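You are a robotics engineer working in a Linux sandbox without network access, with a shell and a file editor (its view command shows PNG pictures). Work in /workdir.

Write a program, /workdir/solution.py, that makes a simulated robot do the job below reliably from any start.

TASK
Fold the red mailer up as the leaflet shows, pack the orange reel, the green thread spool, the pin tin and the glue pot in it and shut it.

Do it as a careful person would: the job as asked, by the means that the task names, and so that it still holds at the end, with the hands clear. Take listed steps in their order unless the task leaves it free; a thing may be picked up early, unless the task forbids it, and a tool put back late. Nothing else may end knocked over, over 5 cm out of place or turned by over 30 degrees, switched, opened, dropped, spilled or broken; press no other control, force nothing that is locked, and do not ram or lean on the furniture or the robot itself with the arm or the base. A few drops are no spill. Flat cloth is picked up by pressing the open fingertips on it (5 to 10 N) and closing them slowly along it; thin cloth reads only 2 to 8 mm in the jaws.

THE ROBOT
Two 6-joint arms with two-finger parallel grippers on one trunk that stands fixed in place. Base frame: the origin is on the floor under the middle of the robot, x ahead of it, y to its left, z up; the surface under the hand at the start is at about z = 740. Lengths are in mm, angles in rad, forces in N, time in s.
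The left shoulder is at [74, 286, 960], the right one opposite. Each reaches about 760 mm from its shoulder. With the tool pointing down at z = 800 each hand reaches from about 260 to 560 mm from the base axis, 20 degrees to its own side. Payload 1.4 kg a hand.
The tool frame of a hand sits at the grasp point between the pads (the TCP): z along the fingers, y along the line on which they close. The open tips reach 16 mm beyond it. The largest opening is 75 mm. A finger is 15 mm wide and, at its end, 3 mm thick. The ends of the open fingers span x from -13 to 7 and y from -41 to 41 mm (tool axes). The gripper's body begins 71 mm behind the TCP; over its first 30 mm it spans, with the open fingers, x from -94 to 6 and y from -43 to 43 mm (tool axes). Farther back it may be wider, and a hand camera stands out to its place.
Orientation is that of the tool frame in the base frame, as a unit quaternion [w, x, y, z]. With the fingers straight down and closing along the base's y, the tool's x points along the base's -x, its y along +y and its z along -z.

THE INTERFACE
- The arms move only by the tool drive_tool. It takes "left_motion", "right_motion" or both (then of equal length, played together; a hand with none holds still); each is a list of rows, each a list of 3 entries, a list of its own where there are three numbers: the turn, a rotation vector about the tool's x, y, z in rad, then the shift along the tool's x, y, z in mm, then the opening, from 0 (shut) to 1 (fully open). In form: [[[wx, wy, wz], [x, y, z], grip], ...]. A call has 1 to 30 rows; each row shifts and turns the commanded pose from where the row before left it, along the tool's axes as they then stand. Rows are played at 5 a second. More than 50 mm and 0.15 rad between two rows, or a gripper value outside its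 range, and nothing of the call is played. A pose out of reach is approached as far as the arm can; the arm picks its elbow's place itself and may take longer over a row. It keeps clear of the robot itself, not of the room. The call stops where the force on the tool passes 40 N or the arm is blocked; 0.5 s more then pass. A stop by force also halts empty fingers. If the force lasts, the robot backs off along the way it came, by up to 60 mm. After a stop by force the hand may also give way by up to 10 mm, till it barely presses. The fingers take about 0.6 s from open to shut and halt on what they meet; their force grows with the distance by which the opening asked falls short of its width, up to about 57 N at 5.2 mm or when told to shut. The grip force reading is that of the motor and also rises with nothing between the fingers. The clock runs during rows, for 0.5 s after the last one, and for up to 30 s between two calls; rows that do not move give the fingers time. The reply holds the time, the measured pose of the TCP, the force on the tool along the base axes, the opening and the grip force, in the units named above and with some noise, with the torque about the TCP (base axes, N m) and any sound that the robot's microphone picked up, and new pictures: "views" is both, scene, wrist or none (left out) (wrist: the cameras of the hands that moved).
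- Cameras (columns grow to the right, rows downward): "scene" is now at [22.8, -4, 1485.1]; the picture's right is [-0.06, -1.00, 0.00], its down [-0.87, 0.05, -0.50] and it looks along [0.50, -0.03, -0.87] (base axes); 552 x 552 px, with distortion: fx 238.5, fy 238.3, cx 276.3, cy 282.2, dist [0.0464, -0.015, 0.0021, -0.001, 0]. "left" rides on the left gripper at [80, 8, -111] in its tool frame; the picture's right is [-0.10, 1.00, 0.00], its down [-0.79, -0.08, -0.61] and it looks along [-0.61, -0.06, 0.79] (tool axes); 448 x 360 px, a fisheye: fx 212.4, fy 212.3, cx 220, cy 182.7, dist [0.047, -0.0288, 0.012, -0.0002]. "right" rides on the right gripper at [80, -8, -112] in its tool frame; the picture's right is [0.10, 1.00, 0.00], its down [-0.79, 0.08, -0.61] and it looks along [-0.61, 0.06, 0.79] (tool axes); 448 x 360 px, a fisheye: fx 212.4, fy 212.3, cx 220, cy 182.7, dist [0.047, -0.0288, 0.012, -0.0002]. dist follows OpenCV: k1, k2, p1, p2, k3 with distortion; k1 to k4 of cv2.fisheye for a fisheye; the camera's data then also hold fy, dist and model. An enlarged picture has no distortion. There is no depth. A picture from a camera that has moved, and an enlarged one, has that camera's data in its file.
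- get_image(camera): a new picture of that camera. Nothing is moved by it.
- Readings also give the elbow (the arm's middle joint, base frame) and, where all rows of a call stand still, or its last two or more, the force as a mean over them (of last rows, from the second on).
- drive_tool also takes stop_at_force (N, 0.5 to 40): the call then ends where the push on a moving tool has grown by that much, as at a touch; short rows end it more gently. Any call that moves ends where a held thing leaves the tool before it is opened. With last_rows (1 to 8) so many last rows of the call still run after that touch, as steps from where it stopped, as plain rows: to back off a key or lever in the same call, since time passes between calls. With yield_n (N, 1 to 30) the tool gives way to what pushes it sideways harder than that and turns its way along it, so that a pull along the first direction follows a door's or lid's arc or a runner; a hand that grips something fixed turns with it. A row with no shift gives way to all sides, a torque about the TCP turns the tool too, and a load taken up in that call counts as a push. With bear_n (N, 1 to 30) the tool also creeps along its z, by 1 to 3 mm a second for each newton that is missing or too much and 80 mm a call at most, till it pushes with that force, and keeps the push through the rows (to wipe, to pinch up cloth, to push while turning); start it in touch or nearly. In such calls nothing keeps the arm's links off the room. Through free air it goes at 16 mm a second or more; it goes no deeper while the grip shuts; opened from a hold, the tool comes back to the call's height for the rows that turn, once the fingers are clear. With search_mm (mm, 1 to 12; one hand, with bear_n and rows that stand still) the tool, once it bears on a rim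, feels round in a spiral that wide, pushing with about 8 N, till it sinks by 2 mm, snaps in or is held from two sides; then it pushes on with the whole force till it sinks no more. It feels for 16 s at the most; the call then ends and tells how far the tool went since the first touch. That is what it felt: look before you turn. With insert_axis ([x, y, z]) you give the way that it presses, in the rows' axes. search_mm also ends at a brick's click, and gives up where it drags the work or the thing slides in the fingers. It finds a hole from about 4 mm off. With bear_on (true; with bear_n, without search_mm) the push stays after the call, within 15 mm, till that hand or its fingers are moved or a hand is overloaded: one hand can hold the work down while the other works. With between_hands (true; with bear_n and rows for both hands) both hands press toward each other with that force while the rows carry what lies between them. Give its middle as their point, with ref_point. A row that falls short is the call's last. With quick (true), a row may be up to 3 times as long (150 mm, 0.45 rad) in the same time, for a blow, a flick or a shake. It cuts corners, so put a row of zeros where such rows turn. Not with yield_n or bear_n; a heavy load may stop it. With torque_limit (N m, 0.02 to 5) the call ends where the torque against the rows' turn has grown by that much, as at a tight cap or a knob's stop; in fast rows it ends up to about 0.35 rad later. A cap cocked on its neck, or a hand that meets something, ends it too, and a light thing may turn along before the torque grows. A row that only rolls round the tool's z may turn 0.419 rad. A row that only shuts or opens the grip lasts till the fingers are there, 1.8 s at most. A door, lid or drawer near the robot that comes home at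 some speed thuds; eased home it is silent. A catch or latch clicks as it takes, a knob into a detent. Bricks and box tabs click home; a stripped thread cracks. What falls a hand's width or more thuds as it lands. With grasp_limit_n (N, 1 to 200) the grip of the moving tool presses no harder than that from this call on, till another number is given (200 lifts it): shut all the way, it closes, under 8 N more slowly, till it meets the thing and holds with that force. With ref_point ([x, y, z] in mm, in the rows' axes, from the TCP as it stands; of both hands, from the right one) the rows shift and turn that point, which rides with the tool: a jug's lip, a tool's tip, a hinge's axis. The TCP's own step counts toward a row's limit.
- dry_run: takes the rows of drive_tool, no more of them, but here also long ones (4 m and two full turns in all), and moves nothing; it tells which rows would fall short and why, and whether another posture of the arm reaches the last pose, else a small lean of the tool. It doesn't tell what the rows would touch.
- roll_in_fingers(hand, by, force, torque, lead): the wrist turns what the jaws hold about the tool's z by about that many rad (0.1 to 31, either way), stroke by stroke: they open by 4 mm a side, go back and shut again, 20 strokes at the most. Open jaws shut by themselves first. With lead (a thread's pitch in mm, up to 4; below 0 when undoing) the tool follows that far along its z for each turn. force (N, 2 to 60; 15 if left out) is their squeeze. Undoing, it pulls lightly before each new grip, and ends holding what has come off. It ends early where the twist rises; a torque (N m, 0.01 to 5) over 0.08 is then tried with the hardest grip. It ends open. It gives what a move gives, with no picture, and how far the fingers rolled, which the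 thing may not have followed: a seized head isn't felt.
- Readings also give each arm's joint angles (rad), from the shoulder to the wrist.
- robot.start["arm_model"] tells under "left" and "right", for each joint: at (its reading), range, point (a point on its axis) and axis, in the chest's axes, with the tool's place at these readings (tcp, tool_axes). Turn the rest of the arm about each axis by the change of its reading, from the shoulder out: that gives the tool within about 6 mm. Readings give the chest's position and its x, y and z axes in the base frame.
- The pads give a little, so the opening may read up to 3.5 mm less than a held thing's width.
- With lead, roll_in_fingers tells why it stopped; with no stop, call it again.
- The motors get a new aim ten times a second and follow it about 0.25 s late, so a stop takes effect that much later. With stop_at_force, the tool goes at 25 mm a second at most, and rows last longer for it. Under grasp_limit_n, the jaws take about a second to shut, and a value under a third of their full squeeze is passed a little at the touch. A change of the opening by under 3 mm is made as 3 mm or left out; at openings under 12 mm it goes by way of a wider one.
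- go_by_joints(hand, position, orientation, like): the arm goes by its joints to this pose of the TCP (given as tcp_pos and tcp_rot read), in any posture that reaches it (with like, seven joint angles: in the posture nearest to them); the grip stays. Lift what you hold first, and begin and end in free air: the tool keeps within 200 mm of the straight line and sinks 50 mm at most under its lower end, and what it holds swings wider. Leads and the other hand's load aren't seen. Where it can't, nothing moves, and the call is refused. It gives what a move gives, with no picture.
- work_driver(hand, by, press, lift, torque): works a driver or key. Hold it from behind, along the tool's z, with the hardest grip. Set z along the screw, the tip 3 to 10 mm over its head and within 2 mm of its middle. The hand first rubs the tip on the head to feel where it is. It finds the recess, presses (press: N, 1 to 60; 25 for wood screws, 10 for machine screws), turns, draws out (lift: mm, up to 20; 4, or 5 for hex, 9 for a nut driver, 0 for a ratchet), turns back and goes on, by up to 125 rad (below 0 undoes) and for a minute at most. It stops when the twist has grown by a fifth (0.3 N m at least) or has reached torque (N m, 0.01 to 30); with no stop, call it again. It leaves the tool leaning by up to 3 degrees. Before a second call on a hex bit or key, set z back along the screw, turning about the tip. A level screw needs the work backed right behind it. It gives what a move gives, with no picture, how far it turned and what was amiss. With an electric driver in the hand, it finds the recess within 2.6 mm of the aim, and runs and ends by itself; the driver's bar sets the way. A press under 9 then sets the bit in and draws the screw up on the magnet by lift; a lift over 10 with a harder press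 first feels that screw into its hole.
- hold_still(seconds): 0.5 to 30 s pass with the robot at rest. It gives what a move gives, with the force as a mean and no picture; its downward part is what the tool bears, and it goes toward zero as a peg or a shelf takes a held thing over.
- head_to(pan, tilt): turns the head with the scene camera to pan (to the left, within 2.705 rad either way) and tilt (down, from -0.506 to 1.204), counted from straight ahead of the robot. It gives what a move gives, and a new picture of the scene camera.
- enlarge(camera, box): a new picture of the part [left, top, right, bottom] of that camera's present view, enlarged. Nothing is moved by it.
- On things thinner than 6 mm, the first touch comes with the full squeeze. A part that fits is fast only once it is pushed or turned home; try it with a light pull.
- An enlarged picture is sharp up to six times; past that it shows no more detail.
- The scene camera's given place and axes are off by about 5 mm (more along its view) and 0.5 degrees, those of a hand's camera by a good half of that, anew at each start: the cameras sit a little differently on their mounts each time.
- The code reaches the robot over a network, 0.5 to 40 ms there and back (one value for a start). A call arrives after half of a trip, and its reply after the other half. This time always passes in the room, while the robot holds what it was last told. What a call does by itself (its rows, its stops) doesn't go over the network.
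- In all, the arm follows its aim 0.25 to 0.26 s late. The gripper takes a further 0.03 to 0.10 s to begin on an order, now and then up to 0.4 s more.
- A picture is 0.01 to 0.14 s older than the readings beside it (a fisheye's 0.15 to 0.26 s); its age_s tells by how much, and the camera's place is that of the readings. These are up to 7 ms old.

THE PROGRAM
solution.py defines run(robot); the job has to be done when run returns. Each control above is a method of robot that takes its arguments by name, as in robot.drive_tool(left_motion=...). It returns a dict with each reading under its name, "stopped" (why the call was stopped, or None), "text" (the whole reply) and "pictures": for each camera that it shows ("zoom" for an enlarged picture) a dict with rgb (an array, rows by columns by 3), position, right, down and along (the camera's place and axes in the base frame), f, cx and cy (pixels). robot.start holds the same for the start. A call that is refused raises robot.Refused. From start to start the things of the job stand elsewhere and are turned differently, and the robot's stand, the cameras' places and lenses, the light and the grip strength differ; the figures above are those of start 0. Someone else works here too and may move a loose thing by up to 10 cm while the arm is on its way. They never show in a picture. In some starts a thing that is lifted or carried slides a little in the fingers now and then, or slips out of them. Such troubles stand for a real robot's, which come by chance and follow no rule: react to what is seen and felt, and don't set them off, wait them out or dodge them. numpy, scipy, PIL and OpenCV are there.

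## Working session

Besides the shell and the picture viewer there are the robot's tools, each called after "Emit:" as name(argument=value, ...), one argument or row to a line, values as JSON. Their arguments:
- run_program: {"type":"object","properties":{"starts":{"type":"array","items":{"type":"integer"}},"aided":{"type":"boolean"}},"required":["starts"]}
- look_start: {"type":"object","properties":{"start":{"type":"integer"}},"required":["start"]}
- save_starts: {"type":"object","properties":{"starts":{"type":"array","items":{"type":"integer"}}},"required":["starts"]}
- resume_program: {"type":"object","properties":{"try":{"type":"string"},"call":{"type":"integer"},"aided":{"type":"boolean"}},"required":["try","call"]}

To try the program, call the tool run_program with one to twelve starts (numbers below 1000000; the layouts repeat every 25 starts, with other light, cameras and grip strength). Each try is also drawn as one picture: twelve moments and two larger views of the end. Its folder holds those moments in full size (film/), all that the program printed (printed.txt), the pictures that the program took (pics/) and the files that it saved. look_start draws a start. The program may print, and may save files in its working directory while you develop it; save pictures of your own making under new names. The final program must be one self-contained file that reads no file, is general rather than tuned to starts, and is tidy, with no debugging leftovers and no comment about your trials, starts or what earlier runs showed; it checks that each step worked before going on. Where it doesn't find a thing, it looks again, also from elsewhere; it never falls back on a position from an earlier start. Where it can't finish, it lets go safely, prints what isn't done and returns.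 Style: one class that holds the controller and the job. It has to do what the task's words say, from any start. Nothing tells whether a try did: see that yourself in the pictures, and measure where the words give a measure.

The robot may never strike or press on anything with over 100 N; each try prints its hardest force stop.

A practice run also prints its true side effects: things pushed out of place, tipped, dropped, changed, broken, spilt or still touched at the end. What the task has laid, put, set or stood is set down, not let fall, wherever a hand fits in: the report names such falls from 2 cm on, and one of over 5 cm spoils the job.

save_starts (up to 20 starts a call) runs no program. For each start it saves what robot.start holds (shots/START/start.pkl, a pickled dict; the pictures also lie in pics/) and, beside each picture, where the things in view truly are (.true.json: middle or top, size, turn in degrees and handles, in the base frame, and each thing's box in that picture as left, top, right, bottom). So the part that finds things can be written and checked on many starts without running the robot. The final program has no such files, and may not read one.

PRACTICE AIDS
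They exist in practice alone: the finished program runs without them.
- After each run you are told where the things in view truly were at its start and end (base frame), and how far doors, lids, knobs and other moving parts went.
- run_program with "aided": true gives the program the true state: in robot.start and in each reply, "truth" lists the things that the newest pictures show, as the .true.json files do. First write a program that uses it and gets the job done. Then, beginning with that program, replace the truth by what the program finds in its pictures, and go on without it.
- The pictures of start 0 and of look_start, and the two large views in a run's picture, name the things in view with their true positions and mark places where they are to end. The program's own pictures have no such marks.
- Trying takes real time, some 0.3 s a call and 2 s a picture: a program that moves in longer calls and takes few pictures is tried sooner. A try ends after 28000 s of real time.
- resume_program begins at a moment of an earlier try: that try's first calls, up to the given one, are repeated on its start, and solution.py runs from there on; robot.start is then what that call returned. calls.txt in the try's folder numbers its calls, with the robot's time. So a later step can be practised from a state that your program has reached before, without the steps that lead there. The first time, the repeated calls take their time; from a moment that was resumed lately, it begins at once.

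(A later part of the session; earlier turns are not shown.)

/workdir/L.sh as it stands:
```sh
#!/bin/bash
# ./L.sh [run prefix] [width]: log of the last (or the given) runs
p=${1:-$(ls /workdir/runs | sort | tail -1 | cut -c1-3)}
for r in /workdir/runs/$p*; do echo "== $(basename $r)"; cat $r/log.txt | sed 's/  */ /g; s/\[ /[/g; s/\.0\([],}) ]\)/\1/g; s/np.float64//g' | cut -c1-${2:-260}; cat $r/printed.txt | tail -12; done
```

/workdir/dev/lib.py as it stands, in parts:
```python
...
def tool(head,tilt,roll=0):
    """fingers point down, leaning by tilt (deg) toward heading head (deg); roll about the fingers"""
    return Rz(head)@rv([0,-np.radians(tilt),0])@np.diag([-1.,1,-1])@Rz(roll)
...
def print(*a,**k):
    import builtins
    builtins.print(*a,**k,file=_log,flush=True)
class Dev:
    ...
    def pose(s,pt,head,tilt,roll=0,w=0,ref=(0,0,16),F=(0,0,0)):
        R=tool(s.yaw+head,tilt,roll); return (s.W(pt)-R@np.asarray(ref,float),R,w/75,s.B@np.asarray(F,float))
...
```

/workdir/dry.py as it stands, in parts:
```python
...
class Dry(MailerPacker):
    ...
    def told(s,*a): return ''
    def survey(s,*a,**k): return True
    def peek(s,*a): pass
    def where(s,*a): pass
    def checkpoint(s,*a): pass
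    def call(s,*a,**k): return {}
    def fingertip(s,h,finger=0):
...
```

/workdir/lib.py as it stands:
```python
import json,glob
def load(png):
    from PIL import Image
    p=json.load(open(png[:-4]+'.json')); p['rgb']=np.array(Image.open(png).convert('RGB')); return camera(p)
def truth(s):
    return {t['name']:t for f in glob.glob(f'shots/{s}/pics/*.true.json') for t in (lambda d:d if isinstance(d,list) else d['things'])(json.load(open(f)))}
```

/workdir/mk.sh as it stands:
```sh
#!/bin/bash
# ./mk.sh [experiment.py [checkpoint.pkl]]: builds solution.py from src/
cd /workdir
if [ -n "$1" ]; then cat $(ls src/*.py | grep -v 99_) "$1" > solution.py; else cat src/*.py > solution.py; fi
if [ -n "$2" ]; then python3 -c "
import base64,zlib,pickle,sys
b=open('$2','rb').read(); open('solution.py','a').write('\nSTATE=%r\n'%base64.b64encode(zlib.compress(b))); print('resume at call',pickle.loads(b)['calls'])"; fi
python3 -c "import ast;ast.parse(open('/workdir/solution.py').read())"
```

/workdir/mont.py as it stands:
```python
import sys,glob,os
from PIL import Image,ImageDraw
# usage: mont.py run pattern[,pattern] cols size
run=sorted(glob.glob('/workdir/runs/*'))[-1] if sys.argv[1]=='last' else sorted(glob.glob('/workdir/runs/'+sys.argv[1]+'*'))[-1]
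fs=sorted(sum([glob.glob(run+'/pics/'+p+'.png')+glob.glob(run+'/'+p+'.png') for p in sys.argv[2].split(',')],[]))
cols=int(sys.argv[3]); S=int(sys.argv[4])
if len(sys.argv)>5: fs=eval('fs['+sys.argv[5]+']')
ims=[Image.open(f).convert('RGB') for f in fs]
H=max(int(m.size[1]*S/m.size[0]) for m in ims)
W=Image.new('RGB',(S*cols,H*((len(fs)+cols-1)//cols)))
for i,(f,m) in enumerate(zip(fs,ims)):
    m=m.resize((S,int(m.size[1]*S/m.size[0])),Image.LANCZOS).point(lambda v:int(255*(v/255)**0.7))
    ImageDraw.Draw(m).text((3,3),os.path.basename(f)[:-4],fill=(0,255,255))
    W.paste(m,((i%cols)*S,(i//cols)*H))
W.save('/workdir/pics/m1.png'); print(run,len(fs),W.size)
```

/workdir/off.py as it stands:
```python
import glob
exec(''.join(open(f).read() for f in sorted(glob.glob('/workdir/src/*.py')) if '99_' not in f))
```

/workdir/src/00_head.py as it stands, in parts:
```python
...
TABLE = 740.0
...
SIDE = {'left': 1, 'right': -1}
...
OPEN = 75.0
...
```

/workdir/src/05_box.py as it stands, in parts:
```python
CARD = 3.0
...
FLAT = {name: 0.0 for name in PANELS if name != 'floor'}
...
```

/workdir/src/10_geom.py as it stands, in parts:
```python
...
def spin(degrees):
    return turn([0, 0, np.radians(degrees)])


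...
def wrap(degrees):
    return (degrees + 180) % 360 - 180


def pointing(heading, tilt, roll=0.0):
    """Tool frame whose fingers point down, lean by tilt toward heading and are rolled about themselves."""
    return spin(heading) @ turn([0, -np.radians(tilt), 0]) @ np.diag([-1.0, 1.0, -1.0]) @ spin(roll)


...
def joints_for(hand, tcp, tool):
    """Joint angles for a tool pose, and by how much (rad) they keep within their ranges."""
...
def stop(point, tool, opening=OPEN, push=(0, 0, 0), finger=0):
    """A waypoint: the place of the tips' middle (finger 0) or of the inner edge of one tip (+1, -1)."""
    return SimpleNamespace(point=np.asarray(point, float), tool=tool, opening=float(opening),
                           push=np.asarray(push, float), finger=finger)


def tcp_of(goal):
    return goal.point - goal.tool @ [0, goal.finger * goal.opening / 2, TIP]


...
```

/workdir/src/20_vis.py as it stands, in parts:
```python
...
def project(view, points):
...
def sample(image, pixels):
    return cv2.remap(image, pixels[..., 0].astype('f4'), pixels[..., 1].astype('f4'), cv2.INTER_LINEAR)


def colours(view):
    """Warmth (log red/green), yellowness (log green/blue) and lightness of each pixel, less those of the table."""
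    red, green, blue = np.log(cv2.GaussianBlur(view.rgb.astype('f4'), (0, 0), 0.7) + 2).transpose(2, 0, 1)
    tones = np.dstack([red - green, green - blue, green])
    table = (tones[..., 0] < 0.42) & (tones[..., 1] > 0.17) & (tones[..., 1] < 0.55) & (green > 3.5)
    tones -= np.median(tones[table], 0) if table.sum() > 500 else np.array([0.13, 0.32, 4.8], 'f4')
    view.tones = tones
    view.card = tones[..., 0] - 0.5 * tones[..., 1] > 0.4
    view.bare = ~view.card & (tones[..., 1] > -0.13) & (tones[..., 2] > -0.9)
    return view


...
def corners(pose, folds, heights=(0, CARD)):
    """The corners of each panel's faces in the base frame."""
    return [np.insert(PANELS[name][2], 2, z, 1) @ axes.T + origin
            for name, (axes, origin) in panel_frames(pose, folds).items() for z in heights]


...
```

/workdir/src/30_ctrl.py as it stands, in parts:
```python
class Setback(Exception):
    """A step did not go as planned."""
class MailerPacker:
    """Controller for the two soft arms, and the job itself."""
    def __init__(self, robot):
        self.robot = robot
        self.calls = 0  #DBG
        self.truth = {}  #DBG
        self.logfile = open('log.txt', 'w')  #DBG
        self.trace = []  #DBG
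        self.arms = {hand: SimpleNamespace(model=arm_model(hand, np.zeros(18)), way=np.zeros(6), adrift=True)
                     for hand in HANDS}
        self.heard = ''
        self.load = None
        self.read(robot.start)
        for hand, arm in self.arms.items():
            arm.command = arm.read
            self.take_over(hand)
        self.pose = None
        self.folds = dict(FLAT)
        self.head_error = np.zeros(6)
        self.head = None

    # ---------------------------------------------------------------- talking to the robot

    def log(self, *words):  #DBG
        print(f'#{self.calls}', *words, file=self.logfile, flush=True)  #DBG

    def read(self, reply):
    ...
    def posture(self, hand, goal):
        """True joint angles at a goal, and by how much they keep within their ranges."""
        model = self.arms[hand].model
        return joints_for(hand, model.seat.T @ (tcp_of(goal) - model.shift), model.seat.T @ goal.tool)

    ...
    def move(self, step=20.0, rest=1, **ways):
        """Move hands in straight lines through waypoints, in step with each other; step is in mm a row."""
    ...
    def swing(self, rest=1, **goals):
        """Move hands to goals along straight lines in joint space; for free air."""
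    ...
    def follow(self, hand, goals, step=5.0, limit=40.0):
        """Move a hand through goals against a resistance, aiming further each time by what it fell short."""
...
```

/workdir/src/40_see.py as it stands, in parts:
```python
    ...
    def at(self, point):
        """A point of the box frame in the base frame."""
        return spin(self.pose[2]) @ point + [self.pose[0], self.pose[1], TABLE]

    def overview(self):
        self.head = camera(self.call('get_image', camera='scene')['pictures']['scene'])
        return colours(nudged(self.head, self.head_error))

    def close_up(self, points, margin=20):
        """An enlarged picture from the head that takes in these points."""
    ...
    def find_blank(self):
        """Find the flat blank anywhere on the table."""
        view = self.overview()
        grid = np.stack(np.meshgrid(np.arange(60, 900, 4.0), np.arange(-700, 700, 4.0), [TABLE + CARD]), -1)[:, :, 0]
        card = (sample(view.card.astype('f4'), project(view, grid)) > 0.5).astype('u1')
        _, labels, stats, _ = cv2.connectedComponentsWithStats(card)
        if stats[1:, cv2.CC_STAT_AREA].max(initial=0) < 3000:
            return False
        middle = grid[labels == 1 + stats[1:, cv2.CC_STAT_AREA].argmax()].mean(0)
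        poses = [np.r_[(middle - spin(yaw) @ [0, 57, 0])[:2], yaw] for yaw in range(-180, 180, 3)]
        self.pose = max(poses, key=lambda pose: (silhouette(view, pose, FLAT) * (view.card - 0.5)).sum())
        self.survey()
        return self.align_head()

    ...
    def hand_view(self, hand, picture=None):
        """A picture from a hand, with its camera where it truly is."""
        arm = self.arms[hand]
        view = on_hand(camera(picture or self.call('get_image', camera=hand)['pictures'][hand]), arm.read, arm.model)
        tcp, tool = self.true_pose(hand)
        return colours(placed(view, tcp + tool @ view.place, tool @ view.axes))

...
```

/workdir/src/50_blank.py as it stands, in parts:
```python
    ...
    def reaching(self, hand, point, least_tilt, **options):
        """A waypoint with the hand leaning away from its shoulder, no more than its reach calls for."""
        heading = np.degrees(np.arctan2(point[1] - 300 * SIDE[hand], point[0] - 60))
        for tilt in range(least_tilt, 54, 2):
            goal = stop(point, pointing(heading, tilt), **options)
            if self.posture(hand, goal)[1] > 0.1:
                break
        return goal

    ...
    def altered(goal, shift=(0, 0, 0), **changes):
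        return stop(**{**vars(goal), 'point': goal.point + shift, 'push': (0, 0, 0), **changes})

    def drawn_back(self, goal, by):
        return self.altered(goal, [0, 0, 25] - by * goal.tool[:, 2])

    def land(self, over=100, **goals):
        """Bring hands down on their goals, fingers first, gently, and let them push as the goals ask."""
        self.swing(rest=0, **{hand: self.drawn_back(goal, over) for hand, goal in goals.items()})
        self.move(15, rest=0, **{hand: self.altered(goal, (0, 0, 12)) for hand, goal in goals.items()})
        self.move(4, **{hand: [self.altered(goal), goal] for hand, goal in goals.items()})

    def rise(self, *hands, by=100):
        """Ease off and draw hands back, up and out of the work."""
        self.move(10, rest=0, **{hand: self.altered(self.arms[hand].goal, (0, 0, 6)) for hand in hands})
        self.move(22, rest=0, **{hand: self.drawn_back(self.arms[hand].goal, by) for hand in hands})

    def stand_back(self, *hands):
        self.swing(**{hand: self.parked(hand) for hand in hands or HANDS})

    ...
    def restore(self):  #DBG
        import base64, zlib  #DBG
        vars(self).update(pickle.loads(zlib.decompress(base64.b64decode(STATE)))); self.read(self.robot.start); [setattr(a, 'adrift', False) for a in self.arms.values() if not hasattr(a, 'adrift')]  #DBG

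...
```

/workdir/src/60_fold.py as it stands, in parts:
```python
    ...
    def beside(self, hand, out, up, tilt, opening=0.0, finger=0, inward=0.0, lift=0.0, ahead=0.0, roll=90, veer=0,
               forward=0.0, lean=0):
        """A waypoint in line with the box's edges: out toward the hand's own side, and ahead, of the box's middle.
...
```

View /workdir/pics/m1.png

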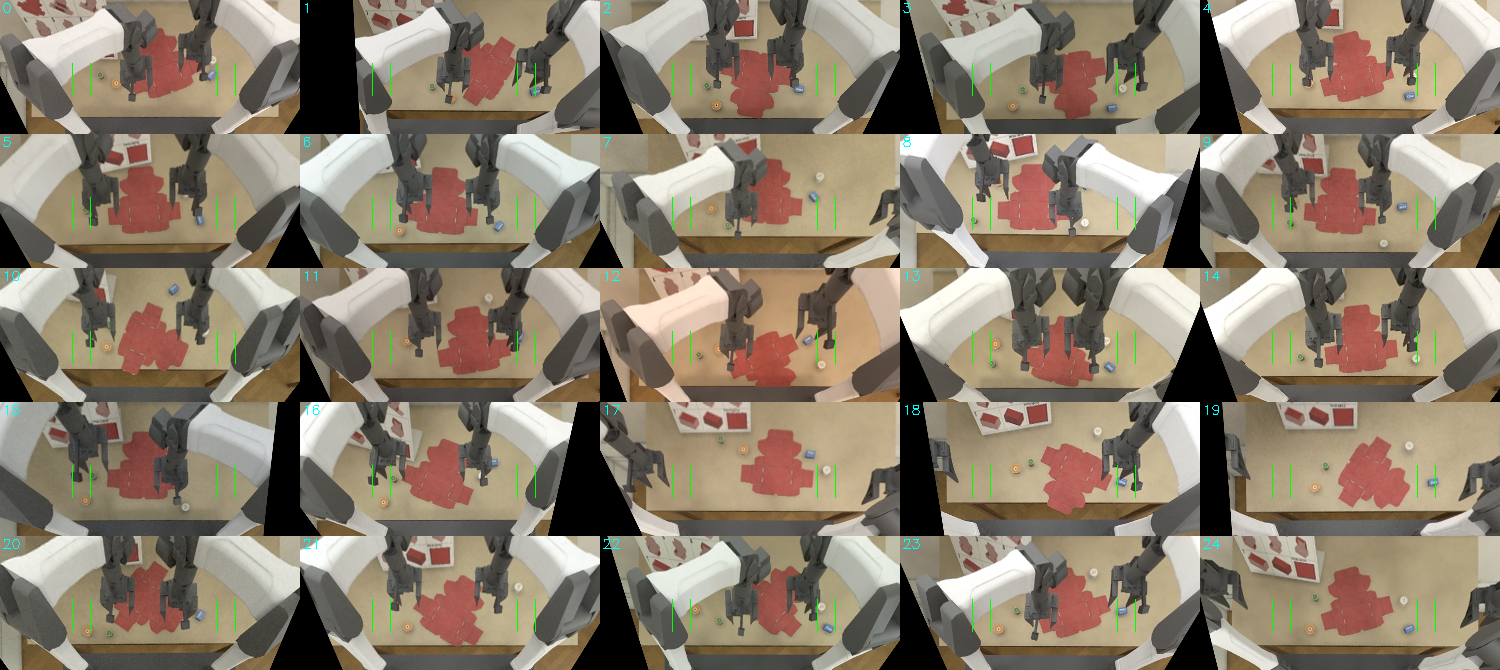

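```bash
cd /workdir; cat >> src/05_box.py <<'E'

# What is to be packed, in this order: size; least and most warmth, yellowness and lightness against the table;
# where the hand sets it down in the box (out, ahead), the hand's tilt and veer, and how far past its middle it is held.
ITEMS = {'pin tin': ((56, 38, 17), (-1, -1.5, -1.5), (-0.12, -0.33, 1), (12, -24), 30, 90, 13),
         'orange reel': ((54, 54, 16), (0.13, 0.08, -1.2), (0.8, 1.5, 1), (-30, 22), 42, 72, 5),
         'glue pot': ((44, 44, 26), (-0.2, -0.32, -0.7), (0.06, -0.075, 2), (-35, 26), 44, 72, 5),
         'green thread spool': ((34, 34, 26), (-1.5, -0.12, -1.6), (-0.2, 0.6, 1), (20, -17), 28, 90, 4)}
E
cat > src/25_find.py <<'E'


def table_grid(middle, half, spacing, height=0.0):
    """Points of a level grid; its columns run along x and its rows along y."""
    x, y = (np.arange(centre - size, centre + size, spacing) for centre, size in zip(middle, half))
    return np.stack(np.meshgrid(x, y, [TABLE + height]), -1)[:, :, 0]


def laid_on(grid, view, mask):
    return (sample(mask.astype('f4'), project(view, grid)) > 0.5).astype('u1')


def shape_of(view, size, centre, yaw):
    """The outline that a round or an oblong thing casts, in this view, on the level of its middle."""
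    angles = np.radians(np.arange(0, 360, 15))
    plan = np.column_stack([np.cos(angles), np.sin(angles), 0 * angles])
    plan = (plan if size[0] == size[1] else np.sign(plan.round(3))) * size / 2
    points = np.vstack([plan @ spin(yaw).T + centre + [0, 0, end * size[2] / 2] for end in (1, -1)]) - view.place
    return cv2.convexHull((view.place + points * (centre[2] - view.place[2]) / points[:, 2:])[:, :2].astype('f4'))


def likeness(first, second):
    shared = cv2.intersectConvexConvex(first, second)[0]
    return shared / (cv2.contourArea(first) + cv2.contourArea(second) - shared)


def spot_item(view, item, middle, half, spacing):
    """The patch of an item's colour, lying on table or card, that is most like it: likeness, centre and yaw."""
    grid = table_grid(middle, half, spacing, item.size[2] / 2)
    mask = laid_on(grid, view, cv2.inRange(view.tones, item.least, item.most) * ~view.card > 0)
    ground = laid_on(grid, view, view.table | view.card)
    mask = cv2.morphologyEx(mask, cv2.MORPH_OPEN, np.ones((3, 3), 'u1'))
    mask = cv2.morphologyEx(mask, cv2.MORPH_CLOSE, np.ones((2 * int(4.5 / spacing) + 1,) * 2, 'u1'))
    found = [(0.0, None, 0.0)]
    for contour in cv2.findContours(mask, cv2.RETR_LIST, cv2.CHAIN_APPROX_SIMPLE)[0]:
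        hull = cv2.convexHull(contour).astype('f4')
        moments = cv2.moments(hull)
        if not 0.25 < moments['m00'] * spacing ** 2 / (item.size[0] * item.size[1]) < 3:
            continue
        cell = np.array([moments['m10'], moments['m01']]) / moments['m00']
        if sample(ground, np.concatenate([cell + scale * (hull - cell) for scale in (1.5, 1.8)])).mean() < 0.5:
            continue
        centre, outline = grid[0, 0] + [*spacing * cell, 0], (grid[0, 0, :2] + spacing * hull).astype('f4')
        found += [(likeness(outline, shape_of(view, item.size, centre, yaw)), centre, yaw)
                  for yaw in ([0] if item.size[0] == item.size[1] else range(-90, 90, 2))]
    return max(found, key=lambda entry: entry[0])
E
python3 - <<'E'
import re
p='/workdir/src/20_vis.py'; s=open(p).read()
s=s.replace("""    view.bare = ~view.card & (tones[..., 1] > -0.13) & (tones[..., 2] > -0.9)
""","""    view.bare = ~view.card & (tones[..., 1] > -0.13) & (tones[..., 2] > -0.9)
    view.table = cv2.inRange(tones, (-0.1, -0.08, -0.8), (0.12, 0.14, 0.5)) > 0
""")
open(p,'w').write(s)
E
cat > t6.py <<'E'
exec(open('off.py').read()); exec(open('lib.py').read())
import os,time
from PIL import Image
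IT={n:SimpleNamespace(size=np.array(v[0],float),least=v[1],most=v[2]) for n,v in ITEMS.items()}
def tr(s,n): t=truth(s%25)[n]; return np.array(t['centre']),t['yaw']
def fmt(r,s,n):
    if r[1] is None: return '   none   '
    c,y=tr(s,n); return f"{r[0]:.2f} {(r[1]-c)[:2].round(0)}"+(f" y{(r[2]-y+90)%180-90:.0f}" if n=='pin tin' else '')
for run in sorted(glob.glob('runs/062*')+glob.glob('runs/014*')+glob.glob('runs/017*')):
    s=int(run.split('start')[1]); f=sorted(glob.glob(run+'/pics/*_scene.png'))[2]; v=colours(load(f)); t=time.time()
    print(f,*[fmt(spot_item(v,IT[n],(500,0),(350,750),2),s,n) for n in IT],sep=' | ')
    if '062' in run:
        for f in sorted(glob.glob(run+'/pics/*_zoom.png'))[:4]+sorted(glob.glob(run+'/pics/*_left.png')+glob.glob(run+'/pics/*_right.png'))[2:6]:
            v=colours(load(f)); print('   ',os.path.basename(f),*[fmt(spot_item(v,IT[n],tr(s,n)[0],(130,130),1),s,n) for n in IT],sep=' | ')
print(time.time()-t)
for s in (7,17,18,19,24,10,12,1,20,21):
    v=colours(load(f'shots/{s}/pics/000_scene.png')); print(s,*[fmt(spot_item(v,IT[n],(500,0),(350,750),2),s,n) for n in IT],sep=' | ')
E
python3 t6.py
```

```text
runs/014_start0/pics/008_scene.png | 0.84 [8. 6.] y2 | 0.80 [9. 3.] | 0.86 [7. 4.] | 0.39 [11.  5.]
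runs/014_start13/pics/008_scene.png | 0.81 [-10. -21.] y-9 | 0.93 [-6. -9.] | 0.56 [292. 545.] |    none   
runs/014_start2/pics/008_scene.png | 0.88 [ 2. -4.] y5 | 0.84 [ 2. -1.] | 0.90 [ 3. -4.] | 0.44 [5. 0.]
runs/014_start20/pics/008_scene.png | 0.74 [19.  3.] y-4 | 0.92 [15. 14.] | 0.24 [240. 305.] |    none   
runs/017_start24/pics/005_scene.png | 0.84 [-0.  5.] y2 | 0.81 [7. 3.] | 0.88 [0. 3.] | 0.37 [6. 3.]
runs/062_start1/pics/006_scene.png | 0.77 [-7. -5.] y4 | 0.94 [-2. -2.] |    none    | 0.42 [ 2. -0.]
    | 007_zoom.png |    none    | 0.81 [-3. -3.] |    none    |    none   
    | 008_zoom.png |    none    |    none    |    none    | 0.72 [-4. -3.]
    | 009_zoom.png | 0.89 [-8. -5.] y2 |    none    |    none    |    none   
    | 010_zoom.png |    none    |    none    | 0.90 [-7. -6.] |    none   
    | 013_left.png |    none    | 0.88 [  1. -12.] |    none    | 0.69 [-1. -2.]
    | 015_left.png | 0.64 [ 24. -86.] y-2 | 0.77 [  3. -19.] |    none    | 0.72 [ 2. -4.]
    | 019_right.png |    none    |    none    | 0.83 [ 25. -14.] |    none   
    | 022_right.png | 0.89 [ 21. -29.] y6 |    none    | 0.81 [33. -6.] |    none   
runs/062_start10/pics/006_scene.png | 0.53 [-4.  6.] y23 | 0.94 [5. 9.] | 0.63 [269. 729.] |    none   
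    | 007_zoom.png |    none    | 0.83 [2. 6.] |    none    |    none   
    | 008_zoom.png |    none    |    none    |    none    | 0.73 [0. 5.]
    | 009_zoom.png | 0.87 [-3.  6.] y5 |    none    |    none    |    none   
    | 010_zoom.png |    none    |    none    | 0.88 [-3.  7.] |    none   
    | 012_left.png |    none    | 0.87 [15. -6.] |    none    | 0.30 [ 6. -7.]
    | 015_left.png | 0.72 [  6. -14.] y-3 |    none    |    none    | 0.71 [10. -1.]
    | 019_right.png | 0.62 [27. 26.] y73 |    none    | 0.84 [18.  1.] |    none   
runs/062_start12/pics/006_scene.png | 0.66 [-0.  2.] y9 | 0.35 [-11. -96.] | 0.41 [400. 797.] |    none   
    | 007_zoom.png |    none    | 0.83 [1. 1.] |    none    |    none   
    | 008_zoom.png |    none    |    none    |    none    | 0.72 [ 0. -0.]
    | 009_zoom.png | 0.89 [-1.  1.] y3 |    none    |    none    |    none   
    | 010_zoom.png |    none    |    none    | 0.85 [-1. -0.] |    none   
    | 012_left.png |    none    | 0.87 [  8. -15.] |    none    | 0.67 [ -1. -10.]
    | 015_left.png |    none    | 0.90 [ 23. -19.] |    none    | 0.73 [ 9. -6.]
    | 019_right.png | 0.73 [-19.  -1.] y9 |    none    |    none    |    none   
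0.8078963756561279
7 | 0.62 [-6.  2.] y14 | 0.47 [ 162. -456.] | 0.40 [194. 688.] |    none   
17 | 0.76 [6. 5.] y-17 | 0.82 [12.  7.] | 0.85 [8. 2.] | 0.27 [19.  9.]
18 | 0.84 [6. 4.] y-4 | 0.79 [8. 5.] | 0.90 [7. 5.] | 0.47 [10.  4.]
19 | 0.85 [10. -9.] y5 | 0.75 [8. 4.] | 0.87 [17. -9.] | 0.40 [14.  5.]
24 | 0.84 [-1.  4.] y2 | 0.74 [6. 1.] | 0.90 [-3.  4.] | 0.45 [ 3. -1.]
10 | 0.48 [-2.  6.] y27 | 0.26 [-106. -225.] | 0.39 [288. 612.] |    none   
12 | 0.66 [-0.  1.] y11 | 0.59 [ -90. -416.] | 0.50 [161.  67.] |    none   
1 | 0.78 [-6. -3.] y6 | 0.40 [  1. -12.] | 0.25 [321. 922.] | 0.43 [3. 2.]
20 | 0.72 [17.  5.] y-4 | 0.91 [15. 17.] |    none    |    none   
21 |    none    | 0.83 [ 6. 14.] | 0.85 [6. 8.] |    none   
```

```bash
cd /workdir; cat > t7.py <<'E'
exec(open('off.py').read())
for up in (8,12,18):
  for tilt in (30,40,44,48,52,54,56):
    out=[]
    for c in (0.85,0.9,0.95,0.985):
        best=None
        for r in range(500,800):
            g=stop([60+r,-300,TABLE+up],pointing(0,tilt)); q,m=joints_for('right',tcp_of(g),g.tool)
            if np.cos(q[2]-np.arctan2(60,245))<c and q[2]>0.25: best=r,q
        out.append(best[0])
    print(up,tilt,out,best[1].round(2).tolist(),'cam',round(up+121*np.cos(np.radians(tilt))-100*np.sin(np.radians(tilt))))
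E
python3 t7.py
```

```text
8 30 [605, 612, 618, 623] [0.0, 1.42, 0.43, 0.77, 1.57, 0.0] cam 63
8 40 [647, 654, 660, 665] [0.0, 1.46, 0.42, 0.56, 1.57, 0.0] cam 36
8 44 [662, 669, 676, 680] [0.0, 1.47, 0.44, 0.47, 1.57, 0.0] cam 26
8 48 [677, 684, 690, 695] [0.0, 1.5, 0.43, 0.38, 1.57, 0.0] cam 15
8 52 [691, 697, 704, 708] [0.0, 1.51, 0.45, 0.28, 1.57, 0.0] cam 4
8 54 [697, 704, 710, 715] [0.0, 1.53, 0.42, 0.25, 1.57, 0.0] cam -2
8 56 [703, 710, 716, 721] [0.0, 1.55, 0.42, 0.2, 1.57, 0.0] cam -7
12 30 [605, 611, 618, 623] [0.0, 1.41, 0.42, 0.79, 1.57, 0.0] cam 67
12 40 [647, 653, 660, 665] [0.0, 1.45, 0.42, 0.57, 1.57, 0.0] cam 40
12 44 [662, 669, 676, 680] [0.0, 1.46, 0.44, 0.47, 1.57, 0.0] cam 30
12 48 [677, 684, 690, 695] [0.0, 1.49, 0.43, 0.39, 1.57, 0.0] cam 19
12 52 [691, 697, 704, 708] [0.0, 1.5, 0.45, 0.28, 1.57, 0.0] cam 8
12 54 [697, 704, 710, 715] [0.0, 1.52, 0.43, 0.25, 1.57, 0.0] cam 2
12 56 [703, 710, 716, 721] [0.0, 1.53, 0.43, 0.2, 1.57, 0.0] cam -3
18 30 [604, 611, 618, 622] [0.0, 1.39, 0.44, 0.79, 1.57, 0.0] cam 73
18 40 [647, 653, 660, 664] [0.0, 1.43, 0.45, 0.57, 1.57, 0.0] cam 46
18 44 [662, 669, 675, 680] [0.0, 1.45, 0.44, 0.49, 1.57, 0.0] cam 36
18 48 [677, 684, 690, 695] [0.0, 1.48, 0.43, 0.4, 1.57, 0.0] cam 25
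18 52 [691, 697, 704, 709] [0.0, 1.5, 0.42, 0.31, 1.57, 0.0] cam 14
18 54 [697, 704, 710, 715] [0.0, 1.51, 0.44, 0.26, 1.57, 0.0] cam 8
18 56 [703, 710, 717, 721] [0.0, 1.52, 0.44, 0.21, 1.57, 0.0] cam 3
```

```bash
cd /workdir; python3 - <<'E'
p='/workdir/src/05_box.py'; s=open(p).read()
s=s[:s.index("\n# What is to be packed")]
s+='''
# What is to be packed, in this order. Each has a size, and a least and a most warmth, yellowness and lightness.
# The hand holds it with this tilt and its tips that far past the middle, lowers it into the box at entry (out, ahead)
# and sets it down at spot; then it is shoved sideways till it is stowed that far out.
ITEMS = [dict(name='pin tin', size=(56, 38, 17), least=(-1, -1.5, -1.5), most=(-0.12, -0.33, 1),
              tilt=34, past=17, entry=(8, -24), spot=(16, -24), stowed=43),
         dict(name='orange reel', size=(54, 54, 16), least=(0.13, 0.08, -1.2), most=(0.8, 1.5, 1),
              tilt=42, past=5, entry=(12, 18), spot=(-16, 26), stowed=-44),
         dict(name='glue pot', size=(44, 44, 26), least=(-0.2, -0.32, -0.7), most=(0.06, -0.075, 2),
              tilt=42, past=5, entry=(-20, 20), spot=(-23, 30), stowed=-48),
         dict(name='green thread spool', size=(34, 34, 26), least=(-1.5, -0.12, -1.6), most=(-0.2, 0.6, 1),
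              tilt=34, past=4, entry=(21, -14), spot=(21, -14), stowed=21)]
'''
open(p,'w').write(s)
p='/workdir/src/30_ctrl.py'; s=open(p).read()
s=s.replace("""        self.head = None

""","""        self.head = None
        self.items = [SimpleNamespace(**item, place=None, yaw=0.0, hand=None) for item in ITEMS]

""")
open(p,'w').write(s)
p='/workdir/src/50_blank.py'; s=open(p).read()
s=s.replace("for tilt in range(least_tilt, 54, 2):","for tilt in range(least_tilt, 56, 2):")
open(p,'w').write(s)
p='/workdir/src/40_see.py'; s=open(p).read()
s=s.replace("""        grid = np.stack(np.meshgrid(np.arange(60, 900, 4.0), np.arange(-700, 700, 4.0), [TABLE + CARD]), -1)[:, :, 0]
        card = (sample(view.card.astype('f4'), project(view, grid)) > 0.5).astype('u1')
        _, labels, stats, _ = cv2.connectedComponentsWithStats(card)
""","""        grid = table_grid((480, 0), (420, 700), 4, CARD)
        _, labels, stats, _ = cv2.connectedComponentsWithStats(laid_on(grid, view, view.card))
""")
open(p,'w').write(s)
E
cat > src/70_items.py <<'E'

    # ---------------------------------------------------------------- finding, picking up and setting aside the items

    def map_table(self):
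        """Note where the table has room to set a thing down, and where its near edge is."""
        view = self.overview()
        grid = table_grid((480, 0), (400, 750), 5)
        top = laid_on(grid, view, view.table | view.card)
        top = cv2.morphologyEx(top, cv2.MORPH_CLOSE, cv2.getStructuringElement(cv2.MORPH_ELLIPSE, (19, 19)))
        self.room = grid[5 * cv2.distanceTransform(top, cv2.DIST_L2, 5) > 50]
        self.table_edge = np.median(self.room[:, 0][np.unique(self.room[:, 1], return_index=True)[1]]) - 50
        self.log('table edge', self.table_edge, 'y', self.room[:, 1].min(), self.room[:, 1].max())  #DBG

    def spot(self, item, view, middle, half):
        """Note an item's place if the view shows it in this area."""
        score, place, yaw = spot_item(view, item, middle, half, max(half) / 200 + 0.4)
        t = self.truth.get(item.name)  #DBG
        self.log('spot', item.name, round(score, 2), place if t is None or place is None else (place[:2], 'err', (place - t['centre'])[:2], (yaw - t['yaw'] + 90) % 180 - 90 if item.size[0] > item.size[1] else ''))  #DBG
        if score > 0.5:
            item.place, item.yaw = place, yaw
            item.hand = item.hand or ('left' if place[1] > self.pose[1] else 'right')
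        return score > 0.5

    def find_item(self, item):
        """Look for an item from the head: where it last was, then all over the table."""
        side = SIDE[item.hand] if item.hand else 1
        areas = [((500, y * side), (320, 240)) for y in (330, -330, 0, 620, -620)]
        for middle, half in areas if item.place is None else [(item.place[:2], (130, 130))] + areas:
            view = self.close_up(table_grid(middle, half, 20).reshape(-1, 3), 5)
            if self.spot(item, view, middle, half):
                return
        raise Setback(f'the {item.name} is not to be seen')

    @staticmethod
    def at_item(place, grip, opening=OPEN, up=0.0):
        """The waypoint of a grip on an item that stands at this place."""
        return stop(spin(grip.heading) @ [grip.past, 0, 0] + [*place[:2], TABLE + 8 + up],
                    pointing(grip.heading, grip.tilt), opening)

    def ease_of(self, item, place, grip):
        """How well a grip at a place suits the arm and keeps clear of the other things; below 0 it won't do."""
        goal = self.at_item(place, grip)
        margin = min(self.posture(item.hand, pose)[1] for pose in (goal, self.drawn_back(goal, 60)))
        parts = goal.point + np.array([[0, 42, -5], [0, -42, -5], [86, 0, -135]]) @ goal.tool.T
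        things = [(other.place, other.size[0] / 2, other.size[2]) for other in self.items
                  if other is not item and other.place is not None]
        things.append((self.at([0, 0, 0]), 105, 0.7 * self.folds['front']))
        gaps = [np.hypot(np.maximum(np.linalg.norm((parts - centre)[:, :2], axis=1) - radius, 0),
                         np.maximum(parts[:, 2] - TABLE - height, 0)) - [6, 6, 24] for centre, radius, height in things]
        return min(100 * margin - 4, np.min(gaps[:-1] if self.folds['front'] < 45 else gaps, initial=25))

    def grips_on(self, item, packing):
        """The grips on an item that will do, best first. To be packed it needs a given one."""
        oblong = item.size[0] > item.size[1]
        turns = range(90, 450, 180 if packing else 90) if oblong else range(0, 360, 15)
        outward = np.degrees(np.arctan2(item.place[1] - 300 * SIDE[item.hand], item.place[0] - 60))
        grips = [SimpleNamespace(heading=wrap(item.yaw + turned), turned=turned, tilt=tilt,
                                 past=item.past if packing else 4, width=item.size[turned % 180 != 90])
                 for turned in turns for tilt in ([item.tilt] if packing else (5, 15, 24, 30, 35, 40, 44))]
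        for grip in grips:
            grip.ease = self.ease_of(item, item.place, grip)
        return sorted((grip for grip in grips if grip.ease > 0),
                      key=lambda grip: abs(grip.tilt - 28) / 4 + abs(wrap(grip.heading - outward)) / 12 - grip.ease)

    def draw_in(self, item):
        """Drag an item that is out of reach of a grip nearer, under shut fingertips."""
        inward = ([60, 300 * SIDE[item.hand], 0] - item.place) * [1, 1, 0]
        inward /= np.linalg.norm(inward)
        top = item.place + 11 * inward + [0, 0, item.size[2] / 2]
        start = self.reaching(item.hand, top, 30, opening=0, push=(0, 0, -5))
        self.land(**{item.hand: start})
        self.where(item.hand, 'drag')  #DBG
        self.move(6, **{item.hand: [self.altered(start, by * inward, push=3 * inward + start.push) for by in (10, 110)]})
        self.where(item.hand, 'drag')  #DBG
        self.rise(item.hand)
        self.stand_back(item.hand)

    def pick(self, item, grip):
        """Close in on an item, check from the hand that it is still there, and take it."""
        hand, expected = item.hand, item.place
        self.swing(rest=0, **{hand: self.drawn_back(self.at_item(expected, grip, up=50), 60)})
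        self.move(rest=2, **{hand: self.drawn_back(self.at_item(expected, grip), 45)})
        yaw = item.yaw
        if not self.spot(item, self.hand_view(hand), expected[:2], (70, 70)):
            raise Setback(f'the {item.name} is no longer where it was')
        if np.linalg.norm(item.place - expected) > 15 or abs(wrap(2 * (item.yaw - yaw))) > 40:
            raise Setback(f'the {item.name} has been moved')
        self.move(8, **{hand: [self.at_item(item.place, grip, up=14), self.at_item(item.place, grip)]})
        self.where(hand, 'pick')  #DBG
        self.grip(hand, 0)
        self.log('width', self.arms[hand].width, self.reply[hand + '_gripper_force'])  #DBG
        if abs(self.arms[hand].width - grip.width + 1) > 7:
            raise Setback(f'the grip missed the {item.name}')
        self.load = item
        self.move(10, rest=0, **{hand: self.at_item(item.place, grip, 0, 36)})

    def let_go(self, hand, by=8):
        """Open the jaws round what they have set down, once it is sure that they still hold it."""
        item, self.load = self.load, None
        self.where(hand, 'set ' + str(self.truth.get(item.name, {}).get('centre')))  #DBG
        if self.arms[hand].width < min(item.size) - 6:
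            raise Setback(f'the {item.name} has slipped out of the fingers')
        self.grip(hand, min(self.arms[hand].width + by + 2, OPEN))

    def set_aside(self, item, lane):
        """Put an item down outside the lane (least and most y) in which the mailer is folded, ready to be packed."""
        hand, side = item.hand, SIDE[item.hand]
        edge = lane[side > 0] + side * item.size[0] / 2
        for _ in range(7):
            try:
                self.find_item(item)
                if side * (item.place[1] - edge) > -12 and any(grip.ease > 8 for grip in self.grips_on(item, True)):
                    return
                grips = self.grips_on(item, False)
                if not grips:
                    self.draw_in(item)
                    continue
                grip = grips[0]
                spots = self.room[(side * (self.room[:, 1] - edge) > 0) & (self.room[:, 0] > 380)]
                for other in self.items:
                    if other is not item:
                        spots = spots[np.linalg.norm((spots - other.place)[:, :2], axis=1) > 105]
                place = min(spots, key=lambda spot: np.hypot(spot[0] - 410, 2 * (spot[1] - edge)))
                headings = range(-120, 121, 10)
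                facing = -side * 0 + (grip.turned - 90)
                down = max((SimpleNamespace(**{**vars(grip), 'heading': heading}) for heading in headings),
                           key=lambda down: min(self.ease_of(item, place, down), 12)
                           - abs(wrap(2 * (down.heading - facing))) / (8 if item.size[0] > item.size[1] else 80))
                self.log('aside', item.name, vars(grip), place, down.heading)  #DBG
                self.pick(item, grip)
                self.move(25, rest=0, **{hand: self.at_item(place, down, 0, 36)})
                self.move(6, **{hand: self.at_item(place, down, 0)})
                item.place = place + [0, 0, item.size[2] / 2]
                self.let_go(hand, 30)
            except Setback as setback:
                self.log('setback', setback)  #DBG
                self.load = None
                self.grip(hand, OPEN)
            self.rise(hand, by=60)
            self.stand_back(hand)
        raise Setback(f'the {item.name} could not be set aside')

    def clear_lane(self, target):
        """Move the items out of the way of the blank on its way to a pose, and of the hands that fold it."""
        self.map_table()
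        way = np.r_[target[:2] - self.pose[:2], wrap(target[2] - self.pose[2])]
        swept = np.vstack([face for share in np.linspace(0, 1, 12) for face in corners(self.pose + share * way, FLAT)])
        lane = min(-380, swept[:, 1].min() - 30), max(330, swept[:, 1].max() + 30)
        self.log('lane', lane)  #DBG
        for item in self.items:
            self.find_item(item)
        for item in sorted(self.items, key=lambda item: -abs(item.place[1])):
            self.set_aside(item, lane)

    # ---------------------------------------------------------------- packing

    def in_box(self, item, out, ahead, up=0.0, opening=0.0):
        return self.beside(item.hand, out, CARD + 8 + up, item.tilt, opening, ahead=ahead, roll=0, veer=90)

    def gate(self, item, out, opening=0.0):
        """Waypoints from beside the box to over its front wall, in front of the wings."""
        return [self.in_box(item, 190, -40, 36, opening), self.in_box(item, 160, -40, 78, opening),
                self.in_box(item, out, -40, 78, opening)]

    def lower_in(self, item, out, ahead, up=0.0, opening=0.0):
        """Waypoints from over the front wall down into the box."""
        return [self.in_box(item, out, max(ahead - 20, item.past + item.size[1] / 2 - 47), 66, opening),
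                self.in_box(item, out, ahead, 30, opening), self.in_box(item, out, ahead, up, opening)]

    def leave_box(self, item, out, ahead):
        hand, opening = item.hand, self.arms[item.hand].goal.opening
        self.move(12, rest=0, **{hand: self.lower_in(item, out, ahead, 0, opening)[1::-1]})
        self.move(rest=0, **{hand: self.gate(item, out, opening)[:0:-1]})
        self.stand_back(hand)

    def inside(self, item):
        """Where an item is (out, ahead) from the box's middle."""
        ahead, left, _ = spin((self.pose[2] + 45) % 90 - 45).T @ (item.place - self.at([0, 0, 0]))
        return SIDE[item.hand] * left, ahead

    def set_in(self, item):
        """Take an item from the table and set it down in the box."""
        hand, (out, ahead) = item.hand, np.add(item.entry, [0, item.past])
        grip = self.grips_on(item, True)[0]
        self.log('pack', item.name, vars(grip))  #DBG
        self.pick(item, grip)
        self.move(25, **{hand: self.gate(item, out)[0]})
        self.survey()
        self.move(20, rest=0, **{hand: self.gate(item, out)[1:]})
        self.move(8, rest=0, **{hand: self.lower_in(item, out, ahead, 5)})
        self.where(hand, 'entry' + self.told())  #DBG
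        out, ahead = np.add(item.spot, [0, item.past])
        self.move(5, **{hand: [self.in_box(item, out, ahead, 5), self.in_box(item, out, ahead, -1)]})
        self.peek()  #DBG
        item.place = self.in_box(item, *item.spot).point
        self.let_go(hand)
        self.leave_box(item, out, ahead)

    def shove(self, item):
        """Push an item sideways over the box's floor to where it is stowed."""
        hand, (out, ahead) = item.hand, self.inside(item)
        way, ahead = np.sign(item.stowed - out), max(ahead + 5, -11)
        reach = item.size[0] / 2 + 0.2 * item.size[2]
        start, end = out - way * (reach + 9), item.stowed - way * reach
        self.swing(rest=0, **{hand: self.gate(item, start)[1]})
        self.move(rest=0, **{hand: self.gate(item, start)[2]})
        self.move(10, rest=0, **{hand: self.lower_in(item, start, ahead)})
        self.follow(hand, [self.in_box(item, out, ahead) for out in np.linspace(start, end, 3)], 4)
        self.where(hand, 'shoved' + self.told()); self.peek()  #DBG
        self.move(6, rest=0, **{hand: self.in_box(item, end - 6 * way, ahead)})
        self.leave_box(item, end - 6 * way, ahead)

    def pack(self, item):
        """Get an item to its place in the box."""
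        for _ in range(4):
            self.find_item(item)
            out, ahead = self.inside(item)
            self.log('inside', item.name, round(out), round(ahead))  #DBG
            if abs(out) > 90 or abs(ahead) > 57:
                self.set_in(item)
            elif abs(out - item.stowed) > 7:
                self.shove(item)
            else:
                return
            self.survey()
E
cat > ex/p1.py <<'E'

def run(robot):
    j=MailerPacker(robot); items=j.items; j.restore(); j.items=items; j.mute=('ear','wall','wing')
    try:
        j.overview(); j.map_table(); j.survey({'lid':10,'flap':20})
        for i in j.items: j.find_item(i)
        for i in j.items: j.pack(i)
        j.checkpoint('packed')
    except Setback as e: j.log('SETBACK',e); j.peek()
E
cat > t8.py <<'E'
exec(open('dry.py').read())
j=Dry([410,0,-90],front=91,back=91,flap=26,ear=88,outer=90,top=90,inner=90,wing=90)
j.items=[SimpleNamespace(**item, place=None, yaw=90.0, hand=None) for item in ITEMS]
for i,(p,h) in zip(j.items,[((410,-410,748),'right'),((410,360,748),'left'),((500,-470,753),'right'),((500,420,753),'left')]): i.place=np.array(p,float); i.hand=h
j.spot=lambda *a:True; j.hand_view=lambda *a:None; j.skip=('floor','table'); j.limit=6
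for i in j.items:
    print(i.name); j.arms[i.hand].width=i.size[0]; j.set_in(i); 
    if i.stowed!=i.spot[0]: j.shove(i)
E
python3 t8.py
```

```text
pin tinTraceback (most recent call last):
  File "/workdir/t8.py", line 7, in <module>
    print(i.name); j.arms[i.hand].width=i.size[0]; j.set_in(i);
                                                   ~~~~~~~~^^^
  File "<string>", line 1330, in set_in
  File "<string>", line 1234, in pick
  File "<string>", line 613, in grip
KeyError: 'text'
```

```bash
cd /workdir; sed -i "s/def call(s,\*a,\*\*k): return {}/def call(s,*a,**k): return {'text':''}/" dry.py; python3 t8.py
```

```text
pin tin
set_in 1337 move  {r.finger/front: 5}
shove 1351 move  {r.finger/front: 2}
shove 1352 move  {r.finger/front: 2}
shove 1352 move  {r.finger/front: 2}
shove 1352 move  {r.finger/front: 2}
shove 1354 move  {r.finger/front: 2}
orange reel
set_in 1337 move  {l.wrist/flap: 3}
leave_box 1316 move  {l.finger/wing+: 0}
shove 1351 move  {l.wrist/flap: 3}
shove 1352 move  {l.wrist/flap: 3}
shove 1352 move  {l.wrist/flap: 3}
shove 1352 move  {l.wrist/flap: 4}
shove 1354 move  {l.wrist/flap: 4}
leave_box 1316 move  {l.wrist/flap: 5}
glue pot
set_in 1337 move  {r.finger/lid: 5, r.body/lid: 6, r.wrist/flap: 2}
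leave_box 1316 move  {r.finger/lid: 5, r.finger/wing-: 0, r.finger/top-: 6, r.finger/inner-: 5, r.body/lid: 5, r.body/flap: 5}
shove 1351 move  {r.body/flap: 5, r.finger/lid: 5, r.body/lid: 5, r.wrist/flap: 0}
shove 1352 move  {r.finger/lid: 6, r.body/lid: 6, r.wrist/flap: 0}
shove 1352 move  {r.finger/lid: 6, r.body/lid: 6, r.wrist/flap: 0}
shove 1352 move  {r.finger/lid: 6, r.body/lid: 6, r.wrist/flap: 1}
shove 1354 move  {r.finger/lid: 6, r.body/lid: 6, r.wrist/flap: 1}
leave_box 1316 move  {r.finger/lid: 5, r.body/lid: 5, r.wrist/flap: 5, r.body/flap: 5}
green thread spool
set_in 1334 move  {l.finger/front: 5}
set_in 1337 move  {l.finger/front: 2}
```

```bash
cd /workdir; python3 - <<'E'
p='/workdir/src/05_box.py'; s=open(p).read()
s=s.replace("tilt=42, past=5, entry=(12, 18), spot=(-16, 26), stowed=-44","tilt=44, past=5, entry=(16, 20), spot=(-14, 26), stowed=-44")
s=s.replace("tilt=42, past=5, entry=(-20, 20), spot=(-23, 30), stowed=-48","tilt=44, past=5, entry=(-20, 22), spot=(-20, 29), stowed=-48")
s=s.replace("tilt=34, past=4, entry=(21, -14), spot=(21, -14), stowed=21","tilt=33, past=4, entry=(21, -14), spot=(21, -14), stowed=21")
s=s.replace("tilt=34, past=17","tilt=33, past=17")
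open(p,'w').write(s)
p='/workdir/src/70_items.py'; s=open(p).read()
s=s.replace("""        return [self.in_box(item, out, max(ahead - 20, item.past + item.size[1] / 2 - 47), 66, opening),
                self.in_box(item, out, ahead, 30, opening), self.in_box(item, out, ahead, up, opening)]
""","""        return [self.in_box(item, out, max(ahead - 34, item.past + item.size[1] / 2 - 47), 66, opening),
                self.in_box(item, out, ahead, up, opening)]
""")
s=s.replace("self.lower_in(item, out, ahead, 0, opening)[1::-1]","self.lower_in(item, out, ahead, 0, opening)[0]")
open(p,'w').write(s)
E
python3 t8.py; ./mk.sh ex/p1.py runs/055_start24/ck_wings.pkl
```

```text
pin tin
shove 1351 move  {r.finger/front: 3}
shove 1352 move  {r.finger/front: 3}
shove 1352 move  {r.finger/front: 3}
shove 1352 move  {r.finger/front: 3}
shove 1354 move  {r.finger/front: 3}
orange reel
glue pot
shove 1351 move  {r.wrist/flap: 5}
shove 1352 move  {r.wrist/flap: 5}
shove 1352 move  {r.wrist/flap: 6}
green thread spool
set_in 1337 move  {l.finger/front: 3}
resume at call 452
```

Emit:
resume_program(
  try="055_start24",
  call=452,
  aided=true,
)

```text
start 24: the program ran to its end; ended at 925 s after 47 calls; force stops 0; side effects: none; picture: runs/063_start24/film.png
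truly, at the start (base frame, mm): red mailer middle [441.0, -41.0, 741.0], turned -75.0 degrees; orange reel middle [335.0, 239.0, 748.0], turned -17.0 degrees; red mailer inside top [445.0, -40.0, 743.0], turned -75.0 degrees; green thread spool middle [521.0, 208.0, 753.0], turned -32.0 degrees; pin tin middle [342.0, -353.0, 748.0], turned -68.0 degrees; glue pot middle [505.0, -315.0, 753.0], turned -179.0 degrees; red mailer left inner wall middle [391.0, 140.0, 741.0], turned to 0.0 degrees (shut 90.0, open 0.0); leaflet middle [750.0, 379.0, 873.0], turned -99.0 degrees; red mailer right front ear middle [390.0, -174.0, 741.0], turned to -0.0 degrees (shut 90.0, open 0.0); red mailer left wall top middle [400.0, 109.0, 741.0], turned to 0.0 degrees (shut 90.0, open 0.0); red mailer right inner wall middle [491.0, -223.0, 741.0], turned to 0.0 degrees (shut 90.0, open 0.0)
truly, at the end (base frame, mm): red mailer middle [410.0, -2.0, 741.0], turned -89.0 degrees; orange reel middle [326.0, 247.0, 748.0], turned -13.0 degrees; red mailer inside top [414.0, -1.0, 743.0], turned -89.0 degrees; green thread spool middle [519.0, 210.0, 753.0], turned -49.0 degrees; pin tin middle [378.0, -45.0, 751.0], turned -94.0 degrees; glue pot middle [503.0, -289.0, 753.0], turned -179.0 degrees
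truly, parts that move: red mailer left inner wall turns from 90 (shut) to 0 (open) degrees: 0 at the start, 0 to 86.5 on the way, 86.5 at the end; red mailer right front ear turns from 90 (shut) to 0 (open) degrees: -0 at the start, -0 to 89.5 on the way, 89.5 at the end; red mailer left wall top turns from 90 (shut) to 0 (open) degrees: 0 at the start, 0 to 92.8 on the way, 92.8 at the end; red mailer right inner wall turns from 90 (shut) to 0 (open) degrees: 0 at the start, 0 to 87.3 on the way, 87.3 at the end; red mailer right wall top turns from 90 (shut) to 0 (open) degrees: 92 at the start, 92 to 92 on the way, 92 at the end; red mailer right outer wall turns from 90 (shut) to 0 (open) degrees: 89.5 at the start, 89.5 to 89.5 on the way, 89.5 at the end; red mailer right lid wing turns from 90 (shut) to 0 (open) degrees: 90.9 at the start, 90.9 to 90.9 on the way, 90.9 at the end; red mailer front wall turns from 90 (shut) to 0 (open) degrees: 90.2 at the start, 90.2 to 90.2 on the way, 90.2 at the end
```

```bash
cd /workdir; ./L.sh "" 200; python3 mont.py last '*_zoom,*_right,*_left' 5 300
```

```text
== 063_start24
#454 table edge 250 y -750 745.0
#455 survey [410.4 -1.8 -89.6] {'lid': -1, 'flap': 29} 173 0.73 | true [410, -2] -90 t0 
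#456 spot pin tin 0 None
#457 spot pin tin 0.88 (array([343.3, -355.7]), 'err', array([1.3, -2.7]), 2)
#458 spot orange reel 0.72 (array([330. , 249.8]), 'err', array([4. , 2.8]), '')
#459 spot glue pot 0 None
#460 spot glue pot 0.91 (array([505.6, -291.5]), 'err', array([2.6, -2.5]), '')
#461 spot green thread spool 0.64 (array([521.2, 209.7]), 'err', array([2.2, -0.3]), '')
#462 spot pin tin 0.9 (array([343.2, -355.6]), 'err', array([1.2, -2.6]), 2)
#462 inside pin tin 353 -69
#462 pack pin tin {'heading': 24, 'turned': 90, 'tilt': 33, 'past': 17, 'width': 56, 'ease': (10.238418269271506)}
#465 spot pin tin 0.9 (array([349.7, -353.9]), 'err', array([7.7, -0.9]), 0)
#466 pick r [345.1 -51.7 8.5] e [0.1 -4.3 0.5] F [1.6 -0.6 4.1] w 74.6
#467 width 54.7 55.2
#470 survey [410.4 -1.9 -89.6] {} 178 0.78 | true [410, -2] -90 t0 li=-2 tfl=24
#472 entry| true [410, -2] -90 t0 li=-2 r [10.4 -10.2 15.6] e [2.4 -3.2 -0.4] F [-0.9 -0.4 2.8] w 54.7
#474 | true [410, -2] -90 t0 
#474 set [380, -18, 752] r [16.9 -9. 11.8] e [0.9 -2. 1.8] F [-1.5 -0.3 7.2] w 54.7
#479 survey [410.4 -1.8 -89.6] {} 172 0.73 | true [410, -2] -90 t0 
#480 spot pin tin 0.51 (array([390.9, -17.1]), 'err', array([10.9, -0.1]), -1)
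#480 inside pin tin 15 -20
#484 follow [1.7 -0.4 1.2] lead [0. 0. 0.] | true [410, -2] -90 t0 
#485 follow [-0.2 -2.3 -2.4] lead [-0.8 0.2 -0.6] | true [410, -1] -89 t0 
#486 follow [0.3 -0.6 -1.1] lead [-0.7 1.3 0.6] | true [410, -2] -89 t0 
#486 shoved| true [410, -2] -89 t0 r [11.9 -11.6 9.9] e [1.1 -2. -1.7] F [-7.2 4.2 -3. ] w 0.0
#487 | true [410, -2] -89 t0 
#492 survey [409.9 -1.8 -89.5] {} 173 0.76 | true [410, -2] -89 t0 
#493 spot pin tin 0.42 (array([391.8, -46.1]), 'err', array([13.8, -1.1]), 0)
#494 spot pin tin 0 None
#495 spot pin tin 0 None
#496 spot pin tin 0.38 (array([392.1, -45.7]), 'err', array([14.1, -0.7]), 0)
#497 spot pin tin 0 None
#498 spot pin tin 0 None
#498 SETBACK the pin tin is not to be seen
#499 | true [410, -2] -89 t0 
/workdir/runs/063_start24 23 (1500, 1500)
```

```bash
cd /workdir; python3 mont.py last '*_zoom,*_right,*_left' 4 380 '8:16'
```

```text
/workdir/runs/063_start24 8 (1520, 760)
```

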